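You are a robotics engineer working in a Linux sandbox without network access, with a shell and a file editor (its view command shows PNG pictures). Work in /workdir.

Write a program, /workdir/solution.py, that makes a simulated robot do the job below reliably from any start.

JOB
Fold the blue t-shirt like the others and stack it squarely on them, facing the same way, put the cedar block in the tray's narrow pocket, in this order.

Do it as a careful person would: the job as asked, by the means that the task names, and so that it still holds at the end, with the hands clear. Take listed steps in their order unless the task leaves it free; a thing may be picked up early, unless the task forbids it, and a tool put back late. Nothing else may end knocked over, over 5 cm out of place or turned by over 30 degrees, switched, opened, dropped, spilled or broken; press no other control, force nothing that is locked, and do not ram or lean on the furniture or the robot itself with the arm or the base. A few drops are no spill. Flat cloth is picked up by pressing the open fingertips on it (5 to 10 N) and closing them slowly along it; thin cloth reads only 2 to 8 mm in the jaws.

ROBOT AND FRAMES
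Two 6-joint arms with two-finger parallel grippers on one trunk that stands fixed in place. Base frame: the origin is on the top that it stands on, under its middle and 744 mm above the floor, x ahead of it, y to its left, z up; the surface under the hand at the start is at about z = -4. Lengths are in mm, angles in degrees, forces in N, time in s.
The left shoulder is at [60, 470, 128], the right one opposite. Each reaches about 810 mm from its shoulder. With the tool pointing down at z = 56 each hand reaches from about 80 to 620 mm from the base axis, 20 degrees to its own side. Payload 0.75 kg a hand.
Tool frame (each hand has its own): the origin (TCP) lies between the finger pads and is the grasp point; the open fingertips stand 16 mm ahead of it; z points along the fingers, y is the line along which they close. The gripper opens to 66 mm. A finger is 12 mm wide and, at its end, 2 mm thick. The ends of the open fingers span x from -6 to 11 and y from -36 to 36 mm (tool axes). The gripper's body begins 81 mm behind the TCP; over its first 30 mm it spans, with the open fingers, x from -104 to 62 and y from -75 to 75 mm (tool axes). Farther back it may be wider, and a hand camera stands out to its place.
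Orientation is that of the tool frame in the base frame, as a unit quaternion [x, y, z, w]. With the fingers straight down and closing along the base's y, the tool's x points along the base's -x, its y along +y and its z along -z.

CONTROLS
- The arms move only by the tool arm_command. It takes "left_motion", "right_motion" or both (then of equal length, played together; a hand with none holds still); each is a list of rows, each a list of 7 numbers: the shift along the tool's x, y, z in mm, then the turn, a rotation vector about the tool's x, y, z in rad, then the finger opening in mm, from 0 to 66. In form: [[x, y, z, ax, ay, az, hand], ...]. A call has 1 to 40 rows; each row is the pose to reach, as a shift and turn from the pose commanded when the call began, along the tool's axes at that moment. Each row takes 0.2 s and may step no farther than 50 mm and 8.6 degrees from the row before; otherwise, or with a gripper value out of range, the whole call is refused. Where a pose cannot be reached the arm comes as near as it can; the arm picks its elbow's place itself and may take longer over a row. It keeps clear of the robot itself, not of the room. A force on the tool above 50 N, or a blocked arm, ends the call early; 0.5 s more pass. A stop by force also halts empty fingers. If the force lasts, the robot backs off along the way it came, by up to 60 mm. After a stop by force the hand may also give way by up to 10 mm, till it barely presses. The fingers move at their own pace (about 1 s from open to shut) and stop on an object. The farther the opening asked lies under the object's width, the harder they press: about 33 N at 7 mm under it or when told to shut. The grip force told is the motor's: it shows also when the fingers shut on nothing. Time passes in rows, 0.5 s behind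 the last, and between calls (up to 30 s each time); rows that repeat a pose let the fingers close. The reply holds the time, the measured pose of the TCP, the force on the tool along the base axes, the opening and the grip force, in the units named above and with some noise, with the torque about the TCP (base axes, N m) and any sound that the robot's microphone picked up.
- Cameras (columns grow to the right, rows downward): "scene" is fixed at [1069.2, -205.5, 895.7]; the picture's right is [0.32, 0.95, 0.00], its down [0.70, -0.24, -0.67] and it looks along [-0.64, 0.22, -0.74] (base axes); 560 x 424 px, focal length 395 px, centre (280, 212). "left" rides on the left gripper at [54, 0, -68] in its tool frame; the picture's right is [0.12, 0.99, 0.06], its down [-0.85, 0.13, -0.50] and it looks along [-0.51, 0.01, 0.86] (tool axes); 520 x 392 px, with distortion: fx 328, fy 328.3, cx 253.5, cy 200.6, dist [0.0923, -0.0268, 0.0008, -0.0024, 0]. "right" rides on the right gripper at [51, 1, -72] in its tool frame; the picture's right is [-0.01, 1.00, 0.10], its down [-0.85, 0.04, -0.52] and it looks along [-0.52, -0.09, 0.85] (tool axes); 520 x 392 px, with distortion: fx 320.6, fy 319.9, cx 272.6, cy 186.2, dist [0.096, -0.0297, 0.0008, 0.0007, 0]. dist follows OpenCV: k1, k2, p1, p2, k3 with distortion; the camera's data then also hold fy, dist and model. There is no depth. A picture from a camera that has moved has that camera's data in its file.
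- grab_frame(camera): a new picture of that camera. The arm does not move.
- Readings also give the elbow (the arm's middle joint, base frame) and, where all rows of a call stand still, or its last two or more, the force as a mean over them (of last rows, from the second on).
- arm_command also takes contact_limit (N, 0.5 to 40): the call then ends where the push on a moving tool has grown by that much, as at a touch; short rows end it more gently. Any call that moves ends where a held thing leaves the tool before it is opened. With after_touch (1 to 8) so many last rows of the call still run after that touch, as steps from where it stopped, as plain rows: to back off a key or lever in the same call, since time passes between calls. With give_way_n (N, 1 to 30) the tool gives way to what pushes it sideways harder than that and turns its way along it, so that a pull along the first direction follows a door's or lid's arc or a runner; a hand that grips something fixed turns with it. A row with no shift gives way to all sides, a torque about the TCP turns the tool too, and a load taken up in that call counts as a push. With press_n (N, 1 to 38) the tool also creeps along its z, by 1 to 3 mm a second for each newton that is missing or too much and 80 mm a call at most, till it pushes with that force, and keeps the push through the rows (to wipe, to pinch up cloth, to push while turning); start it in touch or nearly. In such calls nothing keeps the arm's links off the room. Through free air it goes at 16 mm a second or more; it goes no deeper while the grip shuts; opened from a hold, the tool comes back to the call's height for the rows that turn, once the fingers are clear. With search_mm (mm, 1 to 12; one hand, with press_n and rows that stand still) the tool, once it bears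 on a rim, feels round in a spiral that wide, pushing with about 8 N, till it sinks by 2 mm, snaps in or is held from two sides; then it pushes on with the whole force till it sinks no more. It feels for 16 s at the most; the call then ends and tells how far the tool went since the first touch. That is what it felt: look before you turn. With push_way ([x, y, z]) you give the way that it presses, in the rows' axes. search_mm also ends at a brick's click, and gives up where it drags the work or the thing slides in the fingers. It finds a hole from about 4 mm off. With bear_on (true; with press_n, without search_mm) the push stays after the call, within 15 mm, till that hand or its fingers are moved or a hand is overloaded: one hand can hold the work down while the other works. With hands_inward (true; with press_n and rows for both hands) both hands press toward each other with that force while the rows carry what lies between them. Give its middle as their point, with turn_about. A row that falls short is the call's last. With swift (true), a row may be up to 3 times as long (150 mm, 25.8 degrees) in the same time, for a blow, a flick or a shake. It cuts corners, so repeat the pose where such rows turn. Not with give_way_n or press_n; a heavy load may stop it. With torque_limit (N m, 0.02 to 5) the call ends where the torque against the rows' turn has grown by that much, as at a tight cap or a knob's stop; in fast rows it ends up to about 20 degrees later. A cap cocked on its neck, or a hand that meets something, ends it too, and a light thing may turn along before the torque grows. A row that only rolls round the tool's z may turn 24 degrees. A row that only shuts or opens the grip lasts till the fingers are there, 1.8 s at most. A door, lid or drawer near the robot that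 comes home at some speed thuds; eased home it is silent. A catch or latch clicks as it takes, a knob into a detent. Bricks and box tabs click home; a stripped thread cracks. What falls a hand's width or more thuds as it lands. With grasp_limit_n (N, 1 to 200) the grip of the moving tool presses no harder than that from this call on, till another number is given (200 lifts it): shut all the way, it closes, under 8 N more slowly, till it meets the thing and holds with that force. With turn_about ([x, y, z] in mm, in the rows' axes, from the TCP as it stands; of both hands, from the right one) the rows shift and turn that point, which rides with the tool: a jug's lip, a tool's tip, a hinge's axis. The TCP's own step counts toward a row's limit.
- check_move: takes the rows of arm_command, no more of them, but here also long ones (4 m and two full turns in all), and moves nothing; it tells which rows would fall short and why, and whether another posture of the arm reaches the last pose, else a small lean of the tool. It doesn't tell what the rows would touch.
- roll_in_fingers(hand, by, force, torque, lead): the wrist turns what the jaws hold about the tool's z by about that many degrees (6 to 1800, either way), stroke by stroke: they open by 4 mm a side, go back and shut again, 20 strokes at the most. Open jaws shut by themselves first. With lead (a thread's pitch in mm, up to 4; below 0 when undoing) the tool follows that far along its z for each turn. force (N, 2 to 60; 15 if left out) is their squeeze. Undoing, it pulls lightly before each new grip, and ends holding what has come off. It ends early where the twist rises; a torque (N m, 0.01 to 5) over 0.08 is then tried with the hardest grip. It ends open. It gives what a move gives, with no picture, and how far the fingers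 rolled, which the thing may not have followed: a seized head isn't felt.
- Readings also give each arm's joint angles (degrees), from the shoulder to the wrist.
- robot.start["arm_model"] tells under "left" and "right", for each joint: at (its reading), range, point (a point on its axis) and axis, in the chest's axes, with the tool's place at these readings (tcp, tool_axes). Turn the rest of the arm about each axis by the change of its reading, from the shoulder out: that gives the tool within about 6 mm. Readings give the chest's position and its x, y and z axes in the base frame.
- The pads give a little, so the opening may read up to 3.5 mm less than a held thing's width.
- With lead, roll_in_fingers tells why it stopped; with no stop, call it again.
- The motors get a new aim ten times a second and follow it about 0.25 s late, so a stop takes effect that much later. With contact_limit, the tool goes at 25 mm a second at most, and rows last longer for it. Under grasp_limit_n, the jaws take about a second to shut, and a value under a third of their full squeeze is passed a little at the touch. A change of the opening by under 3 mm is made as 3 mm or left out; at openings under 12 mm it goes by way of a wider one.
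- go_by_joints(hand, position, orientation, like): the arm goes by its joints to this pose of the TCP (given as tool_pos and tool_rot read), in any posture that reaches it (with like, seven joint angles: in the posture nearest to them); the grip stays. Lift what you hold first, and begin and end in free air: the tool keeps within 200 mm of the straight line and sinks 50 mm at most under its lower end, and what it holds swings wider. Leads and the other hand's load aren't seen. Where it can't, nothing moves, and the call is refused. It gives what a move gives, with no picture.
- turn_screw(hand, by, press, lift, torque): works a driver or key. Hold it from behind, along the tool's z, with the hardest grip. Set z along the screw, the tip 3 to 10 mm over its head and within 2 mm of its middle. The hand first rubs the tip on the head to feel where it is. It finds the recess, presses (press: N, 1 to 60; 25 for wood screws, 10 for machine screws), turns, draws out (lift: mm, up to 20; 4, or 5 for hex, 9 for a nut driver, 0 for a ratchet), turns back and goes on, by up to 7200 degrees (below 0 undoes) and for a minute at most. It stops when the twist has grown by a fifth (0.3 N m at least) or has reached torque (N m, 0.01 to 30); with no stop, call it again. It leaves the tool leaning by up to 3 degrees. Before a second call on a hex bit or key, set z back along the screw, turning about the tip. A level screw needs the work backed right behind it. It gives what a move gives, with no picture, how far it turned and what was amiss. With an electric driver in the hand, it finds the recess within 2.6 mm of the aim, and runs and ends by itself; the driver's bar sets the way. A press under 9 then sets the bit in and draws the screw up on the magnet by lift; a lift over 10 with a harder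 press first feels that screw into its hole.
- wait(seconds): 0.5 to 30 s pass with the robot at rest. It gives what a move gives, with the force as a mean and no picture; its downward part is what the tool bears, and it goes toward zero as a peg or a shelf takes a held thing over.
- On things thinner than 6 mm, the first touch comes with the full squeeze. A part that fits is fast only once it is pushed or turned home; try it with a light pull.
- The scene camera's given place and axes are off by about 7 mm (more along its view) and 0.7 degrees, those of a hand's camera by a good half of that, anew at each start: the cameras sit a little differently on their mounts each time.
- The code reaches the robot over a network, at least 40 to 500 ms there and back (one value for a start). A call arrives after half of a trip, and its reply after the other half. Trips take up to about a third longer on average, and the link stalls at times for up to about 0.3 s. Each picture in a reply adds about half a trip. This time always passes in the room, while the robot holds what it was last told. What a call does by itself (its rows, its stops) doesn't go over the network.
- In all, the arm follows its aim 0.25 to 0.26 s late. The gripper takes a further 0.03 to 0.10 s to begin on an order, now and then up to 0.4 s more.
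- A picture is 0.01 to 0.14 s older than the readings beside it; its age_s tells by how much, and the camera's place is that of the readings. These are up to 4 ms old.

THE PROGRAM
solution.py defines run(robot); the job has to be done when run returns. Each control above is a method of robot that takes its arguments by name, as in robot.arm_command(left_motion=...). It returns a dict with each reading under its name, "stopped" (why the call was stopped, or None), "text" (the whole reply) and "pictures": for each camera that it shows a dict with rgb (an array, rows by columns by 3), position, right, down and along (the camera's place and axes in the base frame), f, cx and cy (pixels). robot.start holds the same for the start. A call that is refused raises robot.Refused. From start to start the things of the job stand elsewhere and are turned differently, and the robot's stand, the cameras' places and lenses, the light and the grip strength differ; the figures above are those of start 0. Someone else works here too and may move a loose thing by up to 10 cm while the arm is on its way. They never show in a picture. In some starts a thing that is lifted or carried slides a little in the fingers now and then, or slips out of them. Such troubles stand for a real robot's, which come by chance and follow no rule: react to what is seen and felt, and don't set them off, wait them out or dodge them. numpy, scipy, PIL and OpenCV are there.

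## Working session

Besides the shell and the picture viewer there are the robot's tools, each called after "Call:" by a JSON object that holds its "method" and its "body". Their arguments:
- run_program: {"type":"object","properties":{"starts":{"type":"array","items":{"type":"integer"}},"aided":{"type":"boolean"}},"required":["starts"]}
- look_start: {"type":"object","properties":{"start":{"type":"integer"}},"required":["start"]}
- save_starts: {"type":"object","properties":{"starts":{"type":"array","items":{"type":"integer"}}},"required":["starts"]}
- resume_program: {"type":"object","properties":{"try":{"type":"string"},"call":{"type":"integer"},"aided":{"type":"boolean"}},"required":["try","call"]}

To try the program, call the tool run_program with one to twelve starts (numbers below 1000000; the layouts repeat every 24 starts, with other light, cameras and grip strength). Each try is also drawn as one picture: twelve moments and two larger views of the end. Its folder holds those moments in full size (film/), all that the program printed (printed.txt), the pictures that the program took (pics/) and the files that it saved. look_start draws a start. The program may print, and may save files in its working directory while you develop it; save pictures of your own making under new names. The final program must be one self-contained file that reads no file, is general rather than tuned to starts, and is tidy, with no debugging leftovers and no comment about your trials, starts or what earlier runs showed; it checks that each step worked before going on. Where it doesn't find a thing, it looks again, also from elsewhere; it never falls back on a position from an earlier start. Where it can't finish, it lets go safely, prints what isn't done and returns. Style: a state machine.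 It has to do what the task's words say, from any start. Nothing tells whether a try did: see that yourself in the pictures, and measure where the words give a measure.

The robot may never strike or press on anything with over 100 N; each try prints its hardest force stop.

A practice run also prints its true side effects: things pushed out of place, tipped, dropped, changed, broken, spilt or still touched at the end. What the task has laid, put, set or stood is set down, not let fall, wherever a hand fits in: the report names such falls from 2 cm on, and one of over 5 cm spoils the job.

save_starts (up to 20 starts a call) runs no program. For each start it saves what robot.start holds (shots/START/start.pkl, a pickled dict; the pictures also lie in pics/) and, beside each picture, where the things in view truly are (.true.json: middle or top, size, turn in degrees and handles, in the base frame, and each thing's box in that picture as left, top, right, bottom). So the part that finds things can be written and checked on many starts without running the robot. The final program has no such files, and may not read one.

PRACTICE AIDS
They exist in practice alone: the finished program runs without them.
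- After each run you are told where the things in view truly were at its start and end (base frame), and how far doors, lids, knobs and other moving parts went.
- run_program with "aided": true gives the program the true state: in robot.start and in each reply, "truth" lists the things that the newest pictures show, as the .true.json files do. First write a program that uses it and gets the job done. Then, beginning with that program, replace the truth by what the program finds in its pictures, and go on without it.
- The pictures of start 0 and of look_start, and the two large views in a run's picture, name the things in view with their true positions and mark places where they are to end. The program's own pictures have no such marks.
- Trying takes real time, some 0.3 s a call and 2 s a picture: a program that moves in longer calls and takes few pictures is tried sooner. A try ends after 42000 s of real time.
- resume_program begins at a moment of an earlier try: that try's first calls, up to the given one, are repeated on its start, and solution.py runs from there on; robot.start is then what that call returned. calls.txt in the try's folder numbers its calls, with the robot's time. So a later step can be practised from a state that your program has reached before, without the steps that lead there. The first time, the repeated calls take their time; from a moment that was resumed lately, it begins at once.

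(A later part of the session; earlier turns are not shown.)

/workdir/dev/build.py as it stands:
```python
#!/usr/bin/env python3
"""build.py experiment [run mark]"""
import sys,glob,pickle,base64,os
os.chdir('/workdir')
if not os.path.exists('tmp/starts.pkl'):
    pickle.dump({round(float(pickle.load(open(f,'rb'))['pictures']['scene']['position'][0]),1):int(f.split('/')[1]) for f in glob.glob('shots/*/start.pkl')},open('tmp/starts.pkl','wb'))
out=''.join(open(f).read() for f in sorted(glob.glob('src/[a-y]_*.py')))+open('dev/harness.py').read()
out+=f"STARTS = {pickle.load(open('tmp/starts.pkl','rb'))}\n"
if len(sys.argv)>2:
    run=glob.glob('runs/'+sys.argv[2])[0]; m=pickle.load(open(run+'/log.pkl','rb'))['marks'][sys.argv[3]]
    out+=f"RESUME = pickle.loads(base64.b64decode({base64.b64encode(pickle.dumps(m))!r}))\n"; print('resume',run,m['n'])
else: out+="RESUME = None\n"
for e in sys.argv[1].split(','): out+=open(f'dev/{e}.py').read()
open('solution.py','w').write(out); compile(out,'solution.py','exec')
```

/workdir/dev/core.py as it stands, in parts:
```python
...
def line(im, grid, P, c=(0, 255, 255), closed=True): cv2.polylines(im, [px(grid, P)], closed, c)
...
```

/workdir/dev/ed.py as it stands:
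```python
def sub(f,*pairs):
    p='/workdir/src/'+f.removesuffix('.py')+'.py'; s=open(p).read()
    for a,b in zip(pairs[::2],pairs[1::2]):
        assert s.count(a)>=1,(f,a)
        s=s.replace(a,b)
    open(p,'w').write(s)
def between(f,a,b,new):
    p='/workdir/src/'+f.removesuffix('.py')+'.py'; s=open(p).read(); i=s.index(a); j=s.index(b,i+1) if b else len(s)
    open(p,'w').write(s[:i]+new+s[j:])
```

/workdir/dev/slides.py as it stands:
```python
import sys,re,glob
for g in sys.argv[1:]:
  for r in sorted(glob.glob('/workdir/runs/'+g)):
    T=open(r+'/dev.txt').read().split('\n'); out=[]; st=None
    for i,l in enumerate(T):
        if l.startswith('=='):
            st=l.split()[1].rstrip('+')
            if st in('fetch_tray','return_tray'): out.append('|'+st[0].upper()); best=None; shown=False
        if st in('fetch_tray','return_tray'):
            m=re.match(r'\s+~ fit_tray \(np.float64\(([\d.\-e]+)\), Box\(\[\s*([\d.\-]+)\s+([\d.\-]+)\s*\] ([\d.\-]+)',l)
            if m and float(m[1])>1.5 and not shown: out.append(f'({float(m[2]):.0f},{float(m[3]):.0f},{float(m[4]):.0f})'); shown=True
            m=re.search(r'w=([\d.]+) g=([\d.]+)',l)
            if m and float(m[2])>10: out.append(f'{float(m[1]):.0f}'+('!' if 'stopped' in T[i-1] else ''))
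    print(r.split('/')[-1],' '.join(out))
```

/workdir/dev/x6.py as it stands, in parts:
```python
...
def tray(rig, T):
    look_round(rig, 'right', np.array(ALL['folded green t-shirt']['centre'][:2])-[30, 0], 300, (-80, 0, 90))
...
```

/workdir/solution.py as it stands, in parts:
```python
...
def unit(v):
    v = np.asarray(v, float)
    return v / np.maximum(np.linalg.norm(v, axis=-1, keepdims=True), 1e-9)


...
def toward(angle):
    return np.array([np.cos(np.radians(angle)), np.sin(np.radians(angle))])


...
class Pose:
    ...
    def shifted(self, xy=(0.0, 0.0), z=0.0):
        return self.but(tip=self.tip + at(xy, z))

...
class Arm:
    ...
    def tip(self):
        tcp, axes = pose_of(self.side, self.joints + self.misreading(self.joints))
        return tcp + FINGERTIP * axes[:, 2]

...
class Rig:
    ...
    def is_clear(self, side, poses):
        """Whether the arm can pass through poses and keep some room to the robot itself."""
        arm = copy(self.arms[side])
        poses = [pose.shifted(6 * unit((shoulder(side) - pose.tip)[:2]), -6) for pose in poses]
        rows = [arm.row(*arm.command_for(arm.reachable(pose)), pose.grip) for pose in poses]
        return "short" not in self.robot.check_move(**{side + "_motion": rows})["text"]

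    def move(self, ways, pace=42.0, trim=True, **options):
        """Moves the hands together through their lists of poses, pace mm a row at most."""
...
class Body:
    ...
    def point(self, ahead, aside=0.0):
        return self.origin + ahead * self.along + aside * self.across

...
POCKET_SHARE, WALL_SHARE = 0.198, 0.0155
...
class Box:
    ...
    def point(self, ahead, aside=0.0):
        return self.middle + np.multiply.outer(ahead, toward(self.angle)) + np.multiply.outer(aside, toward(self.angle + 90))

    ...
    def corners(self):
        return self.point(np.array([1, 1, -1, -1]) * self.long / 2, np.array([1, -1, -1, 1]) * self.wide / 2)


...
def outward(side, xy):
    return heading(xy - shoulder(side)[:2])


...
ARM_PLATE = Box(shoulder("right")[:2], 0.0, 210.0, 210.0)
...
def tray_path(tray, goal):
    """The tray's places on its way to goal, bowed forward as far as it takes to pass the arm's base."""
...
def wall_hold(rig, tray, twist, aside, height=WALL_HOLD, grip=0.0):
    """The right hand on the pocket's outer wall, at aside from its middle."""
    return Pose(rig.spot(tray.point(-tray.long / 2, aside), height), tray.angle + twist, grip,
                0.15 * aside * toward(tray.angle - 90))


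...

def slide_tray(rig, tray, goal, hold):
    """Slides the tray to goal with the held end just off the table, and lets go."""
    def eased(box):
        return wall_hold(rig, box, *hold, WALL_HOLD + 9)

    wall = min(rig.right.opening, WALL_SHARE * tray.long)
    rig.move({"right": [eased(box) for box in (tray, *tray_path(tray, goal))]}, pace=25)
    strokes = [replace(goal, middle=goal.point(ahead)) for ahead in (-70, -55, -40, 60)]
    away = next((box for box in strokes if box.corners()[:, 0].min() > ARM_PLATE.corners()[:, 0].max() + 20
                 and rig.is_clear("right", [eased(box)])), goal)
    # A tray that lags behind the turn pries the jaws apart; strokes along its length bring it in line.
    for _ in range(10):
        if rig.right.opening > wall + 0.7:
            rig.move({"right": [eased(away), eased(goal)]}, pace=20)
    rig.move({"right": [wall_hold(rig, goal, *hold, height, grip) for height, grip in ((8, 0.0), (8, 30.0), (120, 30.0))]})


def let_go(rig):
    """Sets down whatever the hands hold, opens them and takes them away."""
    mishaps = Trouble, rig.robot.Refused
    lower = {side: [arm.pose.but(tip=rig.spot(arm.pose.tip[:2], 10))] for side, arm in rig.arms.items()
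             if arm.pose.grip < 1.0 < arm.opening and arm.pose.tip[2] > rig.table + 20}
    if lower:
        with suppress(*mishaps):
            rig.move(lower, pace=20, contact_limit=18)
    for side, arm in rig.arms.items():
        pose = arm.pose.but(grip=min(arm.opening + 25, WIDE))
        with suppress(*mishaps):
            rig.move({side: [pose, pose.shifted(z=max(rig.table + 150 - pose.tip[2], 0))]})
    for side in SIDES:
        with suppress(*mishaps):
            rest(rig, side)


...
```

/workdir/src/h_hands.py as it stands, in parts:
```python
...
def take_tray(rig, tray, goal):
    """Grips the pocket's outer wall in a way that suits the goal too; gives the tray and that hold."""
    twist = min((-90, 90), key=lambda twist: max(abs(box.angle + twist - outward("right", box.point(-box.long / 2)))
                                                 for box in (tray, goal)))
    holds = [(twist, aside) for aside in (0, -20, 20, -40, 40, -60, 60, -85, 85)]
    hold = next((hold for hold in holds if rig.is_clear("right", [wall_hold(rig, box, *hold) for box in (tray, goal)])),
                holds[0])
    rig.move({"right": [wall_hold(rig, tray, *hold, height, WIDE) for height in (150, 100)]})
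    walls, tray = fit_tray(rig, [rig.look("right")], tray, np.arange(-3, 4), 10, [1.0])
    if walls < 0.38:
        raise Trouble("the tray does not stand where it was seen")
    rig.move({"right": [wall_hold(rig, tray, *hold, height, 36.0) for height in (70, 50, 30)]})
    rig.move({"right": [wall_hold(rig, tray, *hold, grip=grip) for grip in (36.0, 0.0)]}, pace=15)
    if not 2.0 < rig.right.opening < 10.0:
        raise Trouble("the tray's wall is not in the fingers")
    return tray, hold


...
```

Call:
{"method": "run_program", "body": {"starts": [10], "aided": true}}

```text
start 10: the program ran to its end; ended at 50 s after 795 calls; force stops 0; side effects: none; picture: runs/036_start10/film.png
truly, at the start (base frame, mm): blue whale t-shirt middle [275.0, 383.0, 21.0], its own corners (two of the hem, then the upper outer ends) [[243.0, 374.0, -2.0], [268.0, 365.0, -9.0], [327.0, 292.0, -9.0], [256.0, 484.0, -8.0]], the middle of its top edge [320.0, 396.0, -8.0], 21% lying open; cedar block middle [118.0, 346.0, 1.0], turned 148.0 degrees; tray's narrow pocket top [310.0, -428.0, -5.0], turned 113.0 degrees; folded green t-shirt middle [453.0, -367.0, 25.0]; bamboo wardrobe tray middle [422.0, -379.0, -2.0], turned 113.0 degrees; folded yellow t-shirt middle [454.0, -364.0, 5.0]
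truly, at the end (base frame, mm): blue whale t-shirt middle [275.0, 383.0, 21.0], its own corners (two of the hem, then the upper outer ends) [[243.0, 374.0, -2.0], [268.0, 365.0, -9.0], [327.0, 292.0, -9.0], [256.0, 484.0, -8.0]], the middle of its top edge [320.0, 396.0, -8.0], 21% lying open; cedar block middle [118.0, 346.0, 1.0], turned 148.0 degrees; tray's narrow pocket top [310.0, -428.0, -5.0], turned 113.0 degrees; folded green t-shirt middle [453.0, -367.0, 25.0]; bamboo wardrobe tray middle [422.0, -379.0, -2.0], turned 113.0 degrees; folded yellow t-shirt middle [454.0, -364.0, 5.0]
Not done: the blue shirt is not folded squarely on the pile; the cedar block is not in the tray's narrow pocket
```

```bash
cd /workdir; grep "BLOCK\|TRAY" runs/036_start10/dev.txt
```

```text
BLOCK 130 -90 a0:#4 yaw0 sk0 sl-12 bk-0 | a15:#10 yaw15 sk0 sl-24 bk-0 | a30:#15 yaw30 sk0 sl-22 bk6 | a45:#46 yaw33 sk-12 sl-34 bk7 | a60:#45 yaw-6 sk24 sl-24 bk0 | a75:#22 yaw-3 sk12 sl-24 bk0
BLOCK 135 -70 a0:#4 yaw0 sk0 sl-12 bk-0 | a15:#10 yaw15 sk0 sl-24 bk0 | a30:#25 yaw30 sk0 sl-34 bk6 | a45:#16 yaw-45 sk0 sl-32 bk-8 | a60:#5 yaw-30 sk0 sl-24 bk-0 | a75:#2 yaw-15 sk0 sl-12 bk0
BLOCK 140 -30 a0:#4 yaw0 sk0 sl-12 bk-0 | a15:#4 yaw15 sk0 sl-12 bk-0 | a30:#10 yaw30 sk0 sl-24 bk-0 | a45:#36 yaw33 sk-12 sl-22 bk7 | a60:#16 yaw-30 sk0 sl-34 bk-6 | a75:#5 yaw-15 sk0 sl-24 bk-0
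BLOCK 130 0 a0:#4 yaw0 sk0 sl-12 bk-0 | a15:#30 yaw3 sk-12 sl-24 bk0 | a30:#52 yaw6 sk-24 sl-24 bk0 | a45:none | a60:#45 yaw-6 sk24 sl-24 bk0 | a75:#22 yaw-3 sk12 sl-24 bk-0
BLOCK 155 -45 a0:#1 yaw0 sk0 sl0 bk0 | a15:#4 yaw15 sk0 sl-12 bk-0 | a30:#10 yaw30 sk0 sl-24 bk-0 | a45:#5 yaw-45 sk0 sl-24 bk-0 | a60:#2 yaw-30 sk0 sl-12 bk-0 | a75:#2 yaw-15 sk0 sl-12 bk0
TRAY 130 -30 -20 True [[-85]]
TRAY 130 -30 0 False [[-60, -85]]
TRAY 130 -30 20 True [[-40, -60, -85]]
TRAY 130 0 -20 True [[85]]
TRAY 130 0 0 False [[]]
TRAY 130 0 20 True [[-85]]
TRAY 130 30 -20 True [[40, 60, 85]]
TRAY 130 30 0 False [[60, 85]]
TRAY 130 30 20 True [[]]
TRAY 150 -30 -20 False [[-85]]
TRAY 150 -30 0 False [[-40, -60, -85]]
TRAY 150 -30 20 True [[-20, -40, -60, -85]]
TRAY 150 0 -20 False [[60, 85]]
TRAY 150 0 0 False [[]]
TRAY 150 0 20 False [[-60, -85]]
TRAY 150 30 -20 True [[40, 60, 85]]
TRAY 150 30 0 False [[60, 85]]
TRAY 150 30 20 False [[85]]
TRAY 170 -30 -20 False [[-40, -60, -85, 85]]
TRAY 170 -30 0 False [[-40, -60, -85]]
TRAY 170 -30 20 False [[-20, -40, -60, -85]]
TRAY 170 0 -20 False [[20, 40, 60, 85]]
TRAY 170 0 0 False [[60, -85, 85]]
TRAY 170 0 20 False [[-20, -40, -60, -85]]
TRAY 170 30 -20 False [[20, 40, 60, 85]]
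TRAY 170 30 0 False [[20, 40, 60, 85]]
TRAY 170 30 20 False [[40, 60, -85, 85]]
```

```bash
cd /workdir/dev; python3 - <<'E'
from ed import *
sub('h_hands','(0, -20, 20, -40, 40, -60, 60, -85, 85)','(0, -20, 20, -45, 45, -70, 70, -92, 92)')
E
cd ..; python3 dev/build.py g7,probe
```

```text
(no output)
```

Call:
{"method": "run_program", "body": {"starts": [97,104,110,114,117,119,22], "aided": true}}

```text
start 97: the program ran to its end; ended at 224 s after 133 calls; force stops 0; side effects: none; picture: runs/037_start97/film.png
truly, at the start (base frame, mm): blue whale t-shirt middle [586.0, 344.0, 25.0], its own corners (two of the hem, then the upper outer ends) [[553.0, 335.0, 3.0], [578.0, 326.0, -4.0], [637.0, 253.0, -5.0], [567.0, 445.0, -4.0]], the middle of its top edge [631.0, 357.0, -4.0], 21% lying open; cedar block middle [399.0, 393.0, 6.0], turned -162.0 degrees; tray's narrow pocket top [235.0, -319.0, -1.0], turned 88.0 degrees; folded green t-shirt middle [395.0, -324.0, 29.0]; bamboo wardrobe tray middle [361.0, -322.0, 2.0], turned 88.0 degrees; folded yellow t-shirt middle [397.0, -322.0, 9.0]
truly, at the end (base frame, mm): blue whale t-shirt middle [586.0, 344.0, 25.0], its own corners (two of the hem, then the upper outer ends) [[553.0, 335.0, 3.0], [578.0, 326.0, -4.0], [637.0, 253.0, -5.0], [567.0, 445.0, -4.0]], the middle of its top edge [631.0, 357.0, -4.0], 21% lying open; cedar block middle [399.0, 393.0, 6.0], turned -162.0 degrees; tray's narrow pocket top [245.0, -316.0, -1.0], turned 90.0 degrees; folded green t-shirt middle [407.0, -324.0, 29.0]; folded yellow t-shirt middle [409.0, -321.0, 9.0]; bamboo wardrobe tray middle [371.0, -316.0, 2.0], turned 90.0 degrees
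fetch_tray: a move ended early: stopped in row 5 (right hand): the held thing left the tool; the commanded pose is now the measured one
Not done: the blue shirt is not folded squarely on the pile; the cedar block is not in the tray's narrow pocket

start 104: the program ran to its end; ended at 253 s after 164 calls; force stops 0; side effects: none; picture: runs/037_start104/film.png
truly, at the start (base frame, mm): blue whale t-shirt middle [427.0, 371.0, 25.0], its own corners (two of the hem, then the upper outer ends) [[393.0, 370.0, 3.0], [416.0, 356.0, -4.0], [457.0, 272.0, -4.0], [430.0, 475.0, -4.0]], the middle of its top edge [474.0, 375.0, -4.0], 21% lying open; cedar block middle [335.0, 411.0, 5.0], turned -22.0 degrees; tray's narrow pocket top [336.0, -322.0, 0.0], turned 80.0 degrees; folded green t-shirt middle [495.0, -352.0, 29.0]; bamboo wardrobe tray middle [462.0, -345.0, 3.0], turned 80.0 degrees; folded yellow t-shirt middle [498.0, -350.0, 9.0]
truly, at the end (base frame, mm): blue whale t-shirt middle [427.0, 371.0, 25.0], its own corners (two of the hem, then the upper outer ends) [[393.0, 370.0, 3.0], [416.0, 356.0, -4.0], [457.0, 272.0, -4.0], [430.0, 475.0, -4.0]], the middle of its top edge [474.0, 375.0, -4.0], 21% lying open; cedar block middle [335.0, 411.0, 5.0], turned -22.0 degrees; tray's narrow pocket top [342.0, -318.0, 0.0], turned 81.0 degrees; folded green t-shirt middle [508.0, -352.0, 29.0]; folded yellow t-shirt middle [511.0, -349.0, 9.0]; bamboo wardrobe tray middle [468.0, -339.0, 3.0], turned 81.0 degrees
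fetch_tray: a move ended early: stopped in row 5 (right hand): the held thing left the tool; the commanded pose is now the measured one
return_tray: a move ended early: stopped in row 4 (right hand): the held thing left the tool; the commanded pose is now the measured one
Not done: the blue shirt is not folded squarely on the pile; the cedar block is not in the tray's narrow pocket

start 110: the program ran to its end; ended at 229 s after 157 calls; force stops 0; side effects: none; picture: runs/037_start110/film.png
truly, at the start (base frame, mm): blue whale t-shirt middle [610.0, 398.0, 22.0], its own corners (two of the hem, then the upper outer ends) [[577.0, 389.0, 0.0], [602.0, 380.0, -7.0], [660.0, 307.0, -7.0], [592.0, 500.0, -7.0]], the middle of its top edge [655.0, 411.0, -7.0], 21% lying open; cedar block middle [409.0, 402.0, 3.0], turned -41.0 degrees; tray's narrow pocket top [292.0, -483.0, -3.0], turned 117.0 degrees; folded green t-shirt middle [436.0, -410.0, 26.0]; folded yellow t-shirt middle [436.0, -406.0, 6.0]
truly, at the end (base frame, mm): blue whale t-shirt middle [610.0, 398.0, 22.0], its own corners (two of the hem, then the upper outer ends) [[577.0, 389.0, 0.0], [602.0, 380.0, -7.0], [660.0, 307.0, -7.0], [592.0, 500.0, -7.0]], the middle of its top edge [655.0, 411.0, -7.0], 21% lying open; cedar block middle [409.0, 402.0, 3.0], turned -41.0 degrees; tray's narrow pocket top [301.0, -479.0, -3.0], turned 119.0 degrees; folded green t-shirt middle [452.0, -411.0, 26.0]; folded yellow t-shirt middle [453.0, -408.0, 6.0]; bamboo wardrobe tray middle [413.0, -417.0, 0.0], turned 119.0 degrees
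fetch_tray: a move ended early: stopped in row 6 (right hand): the held thing left the tool; the commanded pose is now the measured one
fetch_tray: a move ended early: stopped in row 4 (right hand): the held thing left the tool; the commanded pose is now the measured one
Not done: the blue shirt is not folded squarely on the pile; the cedar block is not in the tray's narrow pocket

start 114: the program ran to its end; ended at 159 s after 115 calls; force stops 0; side effects: none; picture: runs/037_start114/film.png
truly, at the start (base frame, mm): blue whale t-shirt middle [504.0, 247.0, 21.0], its own corners (two of the hem, then the upper outer ends) [[471.0, 252.0, -1.0], [490.0, 234.0, -8.0], [513.0, 143.0, -8.0], [529.0, 347.0, -8.0]], the middle of its top edge [551.0, 241.0, -8.0], 22% lying open; cedar block middle [290.0, 323.0, 1.0], turned -166.0 degrees; tray's narrow pocket top [230.0, -559.0, -5.0], turned 107.0 degrees
truly, at the end (base frame, mm): blue whale t-shirt middle [504.0, 247.0, 21.0], its own corners (two of the hem, then the upper outer ends) [[471.0, 252.0, -1.0], [490.0, 234.0, -8.0], [513.0, 143.0, -8.0], [529.0, 347.0, -8.0]], the middle of its top edge [551.0, 241.0, -8.0], 22% lying open; cedar block middle [290.0, 323.0, 1.0], turned -166.0 degrees; tray's narrow pocket top [238.0, -553.0, -5.0], turned 113.0 degrees; folded green t-shirt middle [371.0, -493.0, 25.0]; folded yellow t-shirt middle [371.0, -490.0, 5.0]; bamboo wardrobe tray middle [345.0, -508.0, -2.0], turned 113.0 degrees
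return_tray: a move ended early: stopped in row 1 (right hand): the held thing left the tool; the commanded pose is now the measured one
Not done: the blue shirt is not folded squarely on the pile; the cedar block is not in the tray's narrow pocket

start 117: the program ran to its end; ended at 191 s after 119 calls; force stops 0; side effects: none; picture: runs/037_start117/film.png
truly, at the start (base frame, mm): blue whale t-shirt middle [593.0, 334.0, 26.0], its own corners (two of the hem, then the upper outer ends) [[562.0, 321.0, 4.0], [588.0, 315.0, -3.0], [655.0, 250.0, -3.0], [561.0, 432.0, -3.0]], the middle of its top edge [636.0, 353.0, -3.0], 21% lying open; cedar block middle [419.0, 431.0, 7.0], turned -179.0 degrees; tray's narrow pocket top [323.0, -448.0, 1.0], turned 90.0 degrees
truly, at the end (base frame, mm): blue whale t-shirt middle [593.0, 334.0, 26.0], its own corners (two of the hem, then the upper outer ends) [[562.0, 321.0, 4.0], [588.0, 315.0, -3.0], [655.0, 250.0, -3.0], [561.0, 432.0, -3.0]], the middle of its top edge [636.0, 353.0, -3.0], 21% lying open; cedar block middle [419.0, 431.0, 7.0], turned -179.0 degrees; tray's narrow pocket top [333.0, -443.0, 1.0], turned 90.0 degrees; folded green t-shirt middle [498.0, -454.0, 31.0]; folded yellow t-shirt middle [500.0, -452.0, 11.0]; bamboo wardrobe tray middle [467.0, -442.0, 4.0], turned 90.0 degrees
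Not done: the blue shirt is not folded squarely on the pile; the cedar block is not in the tray's narrow pocket

start 119: the program ran to its end; ended at 195 s after 136 calls; force stops 0; side effects: none; picture: runs/037_start119/film.png
truly, at the start (base frame, mm): blue whale t-shirt middle [274.0, 418.0, 22.0], its own corners (two of the hem, then the upper outer ends) [[241.0, 410.0, 0.0], [266.0, 401.0, -7.0], [323.0, 327.0, -7.0], [258.0, 521.0, -6.0]], the middle of its top edge [320.0, 431.0, -6.0], 21% lying open; cedar block middle [162.0, 358.0, 3.0], turned 141.0 degrees; tray's narrow pocket top [286.0, -444.0, -3.0], turned 122.0 degrees; folded green t-shirt middle [426.0, -358.0, 27.0]; bamboo wardrobe tray middle [396.0, -376.0, 0.0], turned 122.0 degrees; folded yellow t-shirt middle [427.0, -355.0, 7.0]
truly, at the end (base frame, mm): blue whale t-shirt middle [274.0, 418.0, 22.0], its own corners (two of the hem, then the upper outer ends) [[241.0, 410.0, 0.0], [266.0, 401.0, -7.0], [323.0, 327.0, -7.0], [258.0, 521.0, -6.0]], the middle of its top edge [320.0, 431.0, -6.0], 21% lying open; cedar block middle [162.0, 358.0, 3.0], turned 141.0 degrees; tray's narrow pocket top [290.0, -444.0, -3.0], turned 123.0 degrees; folded green t-shirt middle [434.0, -360.0, 27.0]; folded yellow t-shirt middle [435.0, -356.0, 7.0]; bamboo wardrobe tray middle [399.0, -374.0, 0.0], turned 123.0 degrees
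fetch_tray: a move ended early: stopped in row 8 (right hand): the held thing left the tool; the commanded pose is now the measured one
Not done: the blue shirt is not folded squarely on the pile; the cedar block is not in the tray's narrow pocket

start 22: the program ran to its end; ended at 292 s after 191 calls; force stops 0; side effects: none; picture: runs/037_start22/film.png
truly, at the start (base frame, mm): blue whale t-shirt middle [452.0, 491.0, 25.0], its own corners (two of the hem, then the upper outer ends) [[422.0, 475.0, 3.0], [449.0, 472.0, -4.0], [522.0, 414.0, -4.0], [411.0, 586.0, -3.0]], the middle of its top edge [493.0, 514.0, -3.0], 22% lying open; cedar block middle [248.0, 483.0, 6.0], turned 149.0 degrees; tray's narrow pocket top [405.0, -231.0, 0.0], turned 84.0 degrees; folded green t-shirt middle [554.0, -247.0, 29.0]; bamboo wardrobe tray middle [523.0, -243.0, 2.0], turned 84.0 degrees; folded yellow t-shirt middle [557.0, -245.0, 9.0]
truly, at the end (base frame, mm): blue whale t-shirt middle [452.0, 491.0, 25.0], its own corners (two of the hem, then the upper outer ends) [[422.0, 475.0, 3.0], [449.0, 472.0, -4.0], [522.0, 414.0, -4.0], [411.0, 586.0, -3.0]], the middle of its top edge [493.0, 514.0, -3.0], 22% lying open; cedar block middle [248.0, 483.0, 6.0], turned 149.0 degrees; tray's narrow pocket top [414.0, -228.0, 0.0], turned 85.0 degrees; folded green t-shirt middle [561.0, -250.0, 29.0]; folded yellow t-shirt middle [563.0, -248.0, 9.0]; bamboo wardrobe tray middle [531.0, -238.0, 2.0], turned 85.0 degrees
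fetch_tray: a move ended early: stopped in row 21 (right hand): the held thing left the tool; the commanded pose is now the measured one
fetch_tray: a move ended early: stopped in row 8 (right hand): the held thing left the tool; the commanded pose is now the measured one
fetch_tray: a move ended early: stopped in row 6 (right hand): the held thing left the tool; the commanded pose is now the measured one
Not done: the blue shirt is not folded squarely on the pile; the cedar block is not in the tray's narrow pocket
```

```bash
cd /workdir; python3 dev/slides.py '037*'; grep -h "TROUBLE" runs/037*/dev.txt | cut -c1-200
```

```text
037_start104 |F (470,-341,-10) 5 20 14 9 7 0! |F (357,-270,83) 5 5 |F (339,-242,87) |R (339,-242,87) 5 19 12 9 0! |R (470,-282,7) 5 8 5 |R (478,-335,-9)
037_start110 |F (414,-420,28) 5 18 14 0! |F (418,-307,63) 5 10 8 6 0! |F (348,-255,87) 5 5 |F (337,-240,88) |R (336,-240,88) 5 8 6 5 |R (421,-412,29)
037_start114 |F (355,-525,17) 4 4 |F (339,-241,89) |R (338,-241,89) 4 5 0! |R (359,-505,23)
037_start117 |F (462,-444,0) 5 23 17 12 9 7 5 |F (345,-240,87) |R (344,-240,87) 5 18 12 9 6 5 |R (472,-438,0)
037_start119 |F (409,-371,32) 5 17 12 9 0! |F (368,-276,77) 5 6 5 |F (336,-241,89) |R (336,-241,89) 5 10 7 5 |R (411,-368,33)
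037_start22 |F (517,-246,-6) 4 0! |F (461,-310,37) 4 18 0! |F (424,-285,55) 4 12 9 0! |F (377,-295,75) 4 7 5 |F (337,-239,89) |R (337,-240,89) 4 11 7 4 |R (528,-245,-5)
037_start97 |F (366,-319,-1) 5 19 0! |F (436,-321,52) 5 8 5 |F (337,-242,89) |R (337,-242,89) 5 8 5 |R (376,-313,1)
!! TROUBLE fetch_tray a move ended early: stopped in row 5 (right hand): the held thing left the tool; the commanded pose is now the measured one
!! TROUBLE return_tray a move ended early: stopped in row 4 (right hand): the held thing left the tool; the commanded pose is now the measured one
!! TROUBLE fetch_tray a move ended early: stopped in row 6 (right hand): the held thing left the tool; the commanded pose is now the measured one
!! TROUBLE fetch_tray a move ended early: stopped in row 4 (right hand): the held thing left the tool; the commanded pose is now the measured one
!! TROUBLE return_tray a move ended early: stopped in row 1 (right hand): the held thing left the tool; the commanded pose is now the measured one
!! TROUBLE fetch_tray a move ended early: stopped in row 8 (right hand): the held thing left the tool; the commanded pose is now the measured one
!! TROUBLE fetch_tray a move ended early: stopped in row 21 (right hand): the held thing left the tool; the commanded pose is now the measured one
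!! TROUBLE fetch_tray a move ended early: stopped in row 8 (right hand): the held thing left the tool; the commanded pose is now the measured one
!! TROUBLE fetch_tray a move ended early: stopped in row 6 (right hand): the held thing left the tool; the commanded pose is now the measured one
!! TROUBLE fetch_tray a move ended early: stopped in row 5 (right hand): the held thing left the tool; the commanded pose is now the measured one
```

```bash
cd /workdir/dev; python3 - <<'E'
from ed import *
between('h_hands','def slide_tray','def let_go','''def guide_tray(rig, hold, places):
    """Takes the held tray through places. The soft arm bears down as it pushes outward, so it then aims higher."""
    poses = [rig.right.pose] + [wall_hold(rig, box, *hold) for box in places]
    way = [pose.shifted(z=5 * max(unit((pose.tip - last.tip)[:2]) @ toward(outward("right", pose.tip[:2])), 0.0))
           for last, pose in zip(poses, poses[1:])]
    rig.move({"right": way}, pace=25, trim=False)


def slide_tray(rig, tray, goal, hold):
    """Slides the held tray over the table to goal, and lets go."""
    def beside_goal(ahead):
        return replace(goal, middle=goal.point(ahead))

    wall = min(rig.right.opening, WALL_SHARE * tray.long)
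    guide_tray(rig, hold, tray_path(tray, goal))
    reach = next((ahead for ahead in (-70, -55, -40, 60)
                  if beside_goal(ahead).corners()[:, 0].min() > ARM_PLATE.corners()[:, 0].max() + 20
                  and rig.is_clear("right", [wall_hold(rig, beside_goal(ahead), *hold)])), 0)
    # A tray that lags behind the turn pries the jaws apart; strokes along its length bring it in line.
    for _ in range(10):
        if rig.right.opening > wall + 0.7:
            guide_tray(rig, hold, [beside_goal(part * reach) for part in (0.1, 0.4, 0.7, 1.0, 0.9, 0.6, 0.3, 0.0)])
    rig.move({"right": [wall_hold(rig, goal, *hold, height, 30.0) for height in (WALL_HOLD, 120)]})


''')
E
cd ..; python3 dev/build.py g7,probe; sed -i 's/pose.shifted(z=5 \* max/pose.shifted(z=0 * max/' solution.py; grep -c "z=0 \* max" solution.py
```

```text
1
```

Call:
{"method": "run_program", "body": {"starts": [110,117,119]}}

```text
start 110: the simulator could not run this start; take another

start 117: the simulator could not run this start; take another

start 119: the simulator could not run this start; take another
```

```bash
cd /workdir; python3 dev/slides.py '038*'; python3 dev/build.py g7,probe
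```

```text
(no output)
```

```bash
cd /workdir; ls runs | tail -5; df -h /workdir /tmp | cat; du -sh runs; sed -i 's/pose.shifted(z=5 \* max/pose.shifted(z=0 * max/' solution.py; grep -c "z=0 \* max" solution.py
```

```text
037_start114
037_start117
037_start119
037_start22
037_start97
Filesystem      Size  Used Avail Use% Mounted on
/dev/vda        252G   11G   71G  14% /
/dev/vda        252G   11G   71G  14% /
8.4G	runs
1
```

Call:
{"method": "run_program", "body": {"starts": [110,117,119], "aided": true}}

```text
start 110: the program ran to its end; ended at 200 s after 136 calls; force stops 0; side effects: none; picture: runs/039_start110/film.png
truly, at the start (base frame, mm): blue whale t-shirt middle [610.0, 398.0, 22.0], its own corners (two of the hem, then the upper outer ends) [[577.0, 389.0, 0.0], [602.0, 380.0, -7.0], [660.0, 307.0, -7.0], [592.0, 500.0, -7.0]], the middle of its top edge [655.0, 411.0, -7.0], 21% lying open; cedar block middle [409.0, 402.0, 3.0], turned -41.0 degrees; tray's narrow pocket top [292.0, -483.0, -3.0], turned 117.0 degrees; folded green t-shirt middle [436.0, -410.0, 26.0]; folded yellow t-shirt middle [436.0, -406.0, 6.0]
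truly, at the end (base frame, mm): blue whale t-shirt middle [610.0, 398.0, 22.0], its own corners (two of the hem, then the upper outer ends) [[577.0, 389.0, 0.0], [602.0, 380.0, -7.0], [660.0, 307.0, -7.0], [592.0, 500.0, -7.0]], the middle of its top edge [655.0, 411.0, -7.0], 21% lying open; cedar block middle [409.0, 402.0, 3.0], turned -41.0 degrees; tray's narrow pocket top [301.0, -478.0, -3.0], turned 120.0 degrees; folded green t-shirt middle [441.0, -405.0, 26.0]; folded yellow t-shirt middle [442.0, -402.0, 6.0]; bamboo wardrobe tray middle [411.0, -413.0, 0.0], turned 120.0 degrees
Not done: the blue shirt is not folded squarely on the pile; the cedar block is not in the tray's narrow pocket

start 117: the program ran to its end; ended at 253 s after 152 calls; force stops 2, the hardest at 60 N; side effects: none; picture: runs/039_start117/film.png
truly, at the start (base frame, mm): blue whale t-shirt middle [593.0, 334.0, 26.0], its own corners (two of the hem, then the upper outer ends) [[562.0, 321.0, 4.0], [588.0, 315.0, -3.0], [655.0, 250.0, -3.0], [561.0, 432.0, -3.0]], the middle of its top edge [636.0, 353.0, -3.0], 21% lying open; cedar block middle [419.0, 431.0, 7.0], turned -179.0 degrees; tray's narrow pocket top [323.0, -448.0, 1.0], turned 90.0 degrees
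truly, at the end (base frame, mm): blue whale t-shirt middle [593.0, 334.0, 26.0], its own corners (two of the hem, then the upper outer ends) [[562.0, 321.0, 4.0], [588.0, 315.0, -3.0], [655.0, 250.0, -3.0], [561.0, 432.0, -3.0]], the middle of its top edge [636.0, 353.0, -3.0], 21% lying open; cedar block middle [419.0, 431.0, 7.0], turned -179.0 degrees; tray's narrow pocket top [330.0, -447.0, 1.0], turned 90.0 degrees; folded green t-shirt middle [489.0, -457.0, 31.0]; folded yellow t-shirt middle [492.0, -454.0, 11.0]; bamboo wardrobe tray middle [465.0, -446.0, 4.0], turned 90.0 degrees
return_tray: a move ended early: stopped in row 8 (right hand): the force on the tool passed its limit at 60 N (the readings are from after the stop); the commanded pose is now the measured one
return_tray: a move ended early: stopped in row 11 (right hand): the force on the tool passed its limit at 59 N (the readings are from after the stop); the commanded pose is now the measured one
Not done: the blue shirt is not folded squarely on the pile; the cedar block is not in the tray's narrow pocket

start 119: the program ran to its end; ended at 196 s after 136 calls; force stops 0; side effects: none; picture: runs/039_start119/film.png
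truly, at the start (base frame, mm): blue whale t-shirt middle [274.0, 418.0, 22.0], its own corners (two of the hem, then the upper outer ends) [[241.0, 410.0, 0.0], [266.0, 401.0, -7.0], [323.0, 327.0, -7.0], [258.0, 521.0, -6.0]], the middle of its top edge [320.0, 431.0, -6.0], 21% lying open; cedar block middle [162.0, 358.0, 3.0], turned 141.0 degrees; tray's narrow pocket top [286.0, -444.0, -3.0], turned 122.0 degrees; folded green t-shirt middle [426.0, -358.0, 27.0]; bamboo wardrobe tray middle [396.0, -376.0, 0.0], turned 122.0 degrees; folded yellow t-shirt middle [427.0, -355.0, 7.0]
truly, at the end (base frame, mm): blue whale t-shirt middle [274.0, 418.0, 22.0], its own corners (two of the hem, then the upper outer ends) [[241.0, 410.0, 0.0], [266.0, 401.0, -7.0], [323.0, 327.0, -7.0], [258.0, 521.0, -6.0]], the middle of its top edge [320.0, 431.0, -6.0], 21% lying open; cedar block middle [162.0, 358.0, 3.0], turned 141.0 degrees; tray's narrow pocket top [286.0, -430.0, -3.0], turned 124.0 degrees; folded green t-shirt middle [425.0, -342.0, 27.0]; folded yellow t-shirt middle [425.0, -338.0, 7.0]; bamboo wardrobe tray middle [393.0, -357.0, 0.0], turned 124.0 degrees
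Not done: the blue shirt is not folded squarely on the pile; the cedar block is not in the tray's narrow pocket
```

```bash
cd /workdir; python3 dev/slides.py '039*'; grep -A1 "stopped in" runs/039_start117/dev.txt | cut -c1-150; python3 dev/build.py g7,probe; grep -c "z=5 \* max" solution.py
```

```text
039_start110 |F (413,-420,28) 5 22 16 12 9 7 5 |F (352,-245,89) 5 5 |F (344,-237,87) |R (342,-238,87) 5 14 9 8 6 5 |R (420,-409,31)
039_start117 |F (462,-444,0) 5 25 18 14 11 8 6 |F (344,-245,87) |R (344,-245,87) 5 23 14! |R (371,-343,35) 5 9! |R (371,-343,35) 6 8 5 |R (470,-442,0)
039_start119 |F (409,-372,32) 5 18 14 10 8 5 |F (353,-244,85) 5 6 |F (348,-244,84) |R (348,-243,85) 5 15 12 10 8 6 5 |R (405,-353,34)
[108] return_tray rows=8 t=170.2 real=347  stopped in row 8 (right hand): the force on the tool passed its limit at 60 N (the readings are from after 
    r [ 234.6 -443.4    3.8] d=[-64.5   1.7  -0.3] yaw=-90 lean=[0. 0.] F=[0.5, 1.0, 2.7] w=13.9 g=32.8
!! TROUBLE return_tray a move ended early: stopped in row 8 (right hand): the force on the tool passed its limit at 60 N (the readings are from after 
[109] return_tray rows=2 t=171.3 real=349   
--
[125] return_tray rows=20 t=203.6 real=391  stopped in row 11 (right hand): the force on the tool passed its limit at 59 N (the readings are from afte
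    r [ 234.4 -442.3    2.4] d=[-64.7   2.8  -1.7] yaw=-90 lean=[0. 0.] F=[0.9, 1.3, 1.8] w=9.1 g=33.5
!! TROUBLE return_tray a move ended early: stopped in row 11 (right hand): the force on the tool passed its limit at 59 N (the readings are from after
[126] return_tray rows=2 t=204.8 real=393   
1
```

Call:
{"method": "run_program", "body": {"starts": [97,114,117,119,22], "aided": true}}

```text
start 97: the program ran to its end; ended at 192 s after 116 calls; force stops 0; side effects: none; picture: runs/040_start97/film.png
truly, at the start (base frame, mm): blue whale t-shirt middle [586.0, 344.0, 25.0], its own corners (two of the hem, then the upper outer ends) [[553.0, 335.0, 3.0], [578.0, 326.0, -4.0], [637.0, 253.0, -5.0], [567.0, 445.0, -4.0]], the middle of its top edge [631.0, 357.0, -4.0], 21% lying open; cedar block middle [399.0, 393.0, 6.0], turned -162.0 degrees; tray's narrow pocket top [235.0, -319.0, -1.0], turned 88.0 degrees; folded green t-shirt middle [395.0, -324.0, 29.0]; bamboo wardrobe tray middle [361.0, -322.0, 2.0], turned 88.0 degrees; folded yellow t-shirt middle [397.0, -322.0, 9.0]
truly, at the end (base frame, mm): blue whale t-shirt middle [586.0, 344.0, 25.0], its own corners (two of the hem, then the upper outer ends) [[553.0, 335.0, 3.0], [578.0, 326.0, -4.0], [637.0, 253.0, -5.0], [567.0, 445.0, -4.0]], the middle of its top edge [631.0, 357.0, -4.0], 21% lying open; cedar block middle [399.0, 393.0, 6.0], turned -162.0 degrees; tray's narrow pocket top [246.0, -321.0, -1.0], turned 89.0 degrees; folded green t-shirt middle [404.0, -334.0, 29.0]; folded yellow t-shirt middle [407.0, -332.0, 9.0]; bamboo wardrobe tray middle [372.0, -323.0, 2.0], turned 89.0 degrees
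Not done: the blue shirt is not folded squarely on the pile; the cedar block is not in the tray's narrow pocket

start 114: the program ran to its end; ended at 153 s after 113 calls; force stops 0; side effects: none; picture: runs/040_start114/film.png
truly, at the start (base frame, mm): blue whale t-shirt middle [504.0, 247.0, 21.0], its own corners (two of the hem, then the upper outer ends) [[471.0, 252.0, -1.0], [490.0, 234.0, -8.0], [513.0, 143.0, -8.0], [529.0, 347.0, -8.0]], the middle of its top edge [551.0, 241.0, -8.0], 22% lying open; cedar block middle [290.0, 323.0, 1.0], turned -166.0 degrees; tray's narrow pocket top [230.0, -559.0, -5.0], turned 107.0 degrees
truly, at the end (base frame, mm): blue whale t-shirt middle [504.0, 247.0, 21.0], its own corners (two of the hem, then the upper outer ends) [[471.0, 252.0, -1.0], [490.0, 234.0, -8.0], [513.0, 143.0, -8.0], [529.0, 347.0, -8.0]], the middle of its top edge [551.0, 241.0, -8.0], 22% lying open; cedar block middle [290.0, 323.0, 1.0], turned -166.0 degrees; tray's narrow pocket top [242.0, -556.0, -5.0], turned 107.0 degrees; folded green t-shirt middle [380.0, -511.0, 25.0]; folded yellow t-shirt middle [381.0, -508.0, 5.0]; bamboo wardrobe tray middle [353.0, -521.0, -2.0], turned 107.0 degrees
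Not done: the blue shirt is not folded squarely on the pile; the cedar block is not in the tray's narrow pocket

start 117: the program ran to its end; ended at 188 s after 119 calls; force stops 0; side effects: none; picture: runs/040_start117/film.png
truly, at the start (base frame, mm): blue whale t-shirt middle [593.0, 334.0, 26.0], its own corners (two of the hem, then the upper outer ends) [[562.0, 321.0, 4.0], [588.0, 315.0, -3.0], [655.0, 250.0, -3.0], [561.0, 432.0, -3.0]], the middle of its top edge [636.0, 353.0, -3.0], 21% lying open; cedar block middle [419.0, 431.0, 7.0], turned -179.0 degrees; tray's narrow pocket top [323.0, -448.0, 1.0], turned 90.0 degrees
truly, at the end (base frame, mm): blue whale t-shirt middle [593.0, 334.0, 26.0], its own corners (two of the hem, then the upper outer ends) [[562.0, 321.0, 4.0], [588.0, 315.0, -3.0], [655.0, 250.0, -3.0], [561.0, 432.0, -3.0]], the middle of its top edge [636.0, 353.0, -3.0], 21% lying open; cedar block middle [419.0, 431.0, 7.0], turned -179.0 degrees; tray's narrow pocket top [326.0, -441.0, 1.0], turned 91.0 degrees; folded green t-shirt middle [484.0, -444.0, 31.0]; folded yellow t-shirt middle [486.0, -442.0, 11.0]; bamboo wardrobe tray middle [460.0, -438.0, 4.0], turned 91.0 degrees
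Not done: the blue shirt is not folded squarely on the pile; the cedar block is not in the tray's narrow pocket

start 119: the program ran to its end; ended at 166 s after 119 calls; force stops 0; side effects: none; picture: runs/040_start119/film.png
truly, at the start (base frame, mm): blue whale t-shirt middle [274.0, 418.0, 22.0], its own corners (two of the hem, then the upper outer ends) [[241.0, 410.0, 0.0], [266.0, 401.0, -7.0], [323.0, 327.0, -7.0], [258.0, 521.0, -6.0]], the middle of its top edge [320.0, 431.0, -6.0], 21% lying open; cedar block middle [162.0, 358.0, 3.0], turned 141.0 degrees; tray's narrow pocket top [286.0, -444.0, -3.0], turned 122.0 degrees; folded green t-shirt middle [426.0, -358.0, 27.0]; bamboo wardrobe tray middle [396.0, -376.0, 0.0], turned 122.0 degrees; folded yellow t-shirt middle [427.0, -355.0, 7.0]
truly, at the end (base frame, mm): blue whale t-shirt middle [274.0, 418.0, 22.0], its own corners (two of the hem, then the upper outer ends) [[241.0, 410.0, 0.0], [266.0, 401.0, -7.0], [323.0, 327.0, -7.0], [258.0, 521.0, -6.0]], the middle of its top edge [320.0, 431.0, -6.0], 21% lying open; cedar block middle [162.0, 358.0, 3.0], turned 141.0 degrees; tray's narrow pocket top [294.0, -439.0, -3.0], turned 123.0 degrees; folded green t-shirt middle [434.0, -349.0, 27.0]; folded yellow t-shirt middle [435.0, -345.0, 7.0]; bamboo wardrobe tray middle [403.0, -369.0, 0.0], turned 123.0 degrees
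Not done: the blue shirt is not folded squarely on the pile; the cedar block is not in the tray's narrow pocket

start 22: the program ran to its end; ended at 186 s after 126 calls; force stops 0; side effects: none; picture: runs/040_start22/film.png
truly, at the start (base frame, mm): blue whale t-shirt middle [452.0, 491.0, 25.0], its own corners (two of the hem, then the upper outer ends) [[422.0, 475.0, 3.0], [449.0, 472.0, -4.0], [522.0, 414.0, -4.0], [411.0, 586.0, -3.0]], the middle of its top edge [493.0, 514.0, -3.0], 22% lying open; cedar block middle [248.0, 483.0, 6.0], turned 149.0 degrees; tray's narrow pocket top [405.0, -231.0, 0.0], turned 84.0 degrees; folded green t-shirt middle [554.0, -247.0, 29.0]; bamboo wardrobe tray middle [523.0, -243.0, 2.0], turned 84.0 degrees; folded yellow t-shirt middle [557.0, -245.0, 9.0]
truly, at the end (base frame, mm): blue whale t-shirt middle [452.0, 491.0, 25.0], its own corners (two of the hem, then the upper outer ends) [[422.0, 475.0, 3.0], [449.0, 472.0, -4.0], [522.0, 414.0, -4.0], [411.0, 586.0, -3.0]], the middle of its top edge [493.0, 514.0, -3.0], 22% lying open; cedar block middle [248.0, 483.0, 6.0], turned 149.0 degrees; tray's narrow pocket top [408.0, -216.0, 0.0], turned 86.0 degrees; folded green t-shirt middle [556.0, -229.0, 29.0]; folded yellow t-shirt middle [558.0, -226.0, 9.0]; bamboo wardrobe tray middle [526.0, -225.0, 2.0], turned 86.0 degrees
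Not done: the blue shirt is not folded squarely on the pile; the cedar block is not in the tray's narrow pocket
```

```bash
cd /workdir; python3 dev/slides.py '040*'; awk '/== return_tray/{f=1} f' runs/040_start117/dev.txt | grep "g=[23]" | cut -c1-150
```

```text
040_start114 |F (355,-523,17) 4 5 4 |F (339,-241,90) |R (340,-241,90) 4 5 4 |R (365,-520,17)
040_start117 |F (462,-444,0) 5 23 17 12 9 6 5 |F (339,-245,89) |R (339,-245,89) 5 20 14 9 7 5 |R (466,-434,1)
040_start119 |F (409,-372,32) 5 17 13 9 7 5 |F (341,-244,89) |R (341,-244,89) 5 14 11 9 8 6 5 |R (416,-364,33)
040_start22 |F (516,-246,-6) 4 22 14 10 7 5 |F (345,-240,88) |R (342,-243,88) 4 21 14 10 7 4 |R (522,-232,-4)
040_start97 |F (366,-320,-1) 5 20 14 10 6 5 |F (337,-245,89) |R (337,-245,89) 5 10 6 5 |R (376,-320,-1)
    r [ 339.5 -414.6    3.7] d=[-0.2 -1.5 -0.4] yaw=-1 lean=[0. 0.] F=[0.5, -1.0, 5.7] w=5.0 g=32.7
    r [ 295.4 -439.8    6. ] d=[-3.3  5.4 -0.3] yaw=-90 lean=[0. 0.] F=[-4.8, 2.2, -3.0] w=20.4 g=33.1
    r [ 294.1 -443.6    8.3] d=[-4.6  1.6 -0.8] yaw=-90 lean=[0. 0.] F=[-6.5, 0.0, -1.2] w=13.9 g=32.4
    r [ 297.2 -443.1    9.1] d=[-1.5  2.1 -0. ] yaw=-90 lean=[0. 0.] F=[-6.7, 1.0, -1.5] w=9.4 g=32.8
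    r [ 293.9 -443.2    8.9] d=[-4.7  2.  -0.2] yaw=-90 lean=[0. 0.] F=[-6.3, 1.6, -1.5] w=7.0 g=33.1
    r [ 296.5 -443.4    8.4] d=[-2.2  1.8 -0.7] yaw=-90 lean=[0. 0.] F=[-5.5, 0.8, -1.4] w=5.0 g=32.9
```

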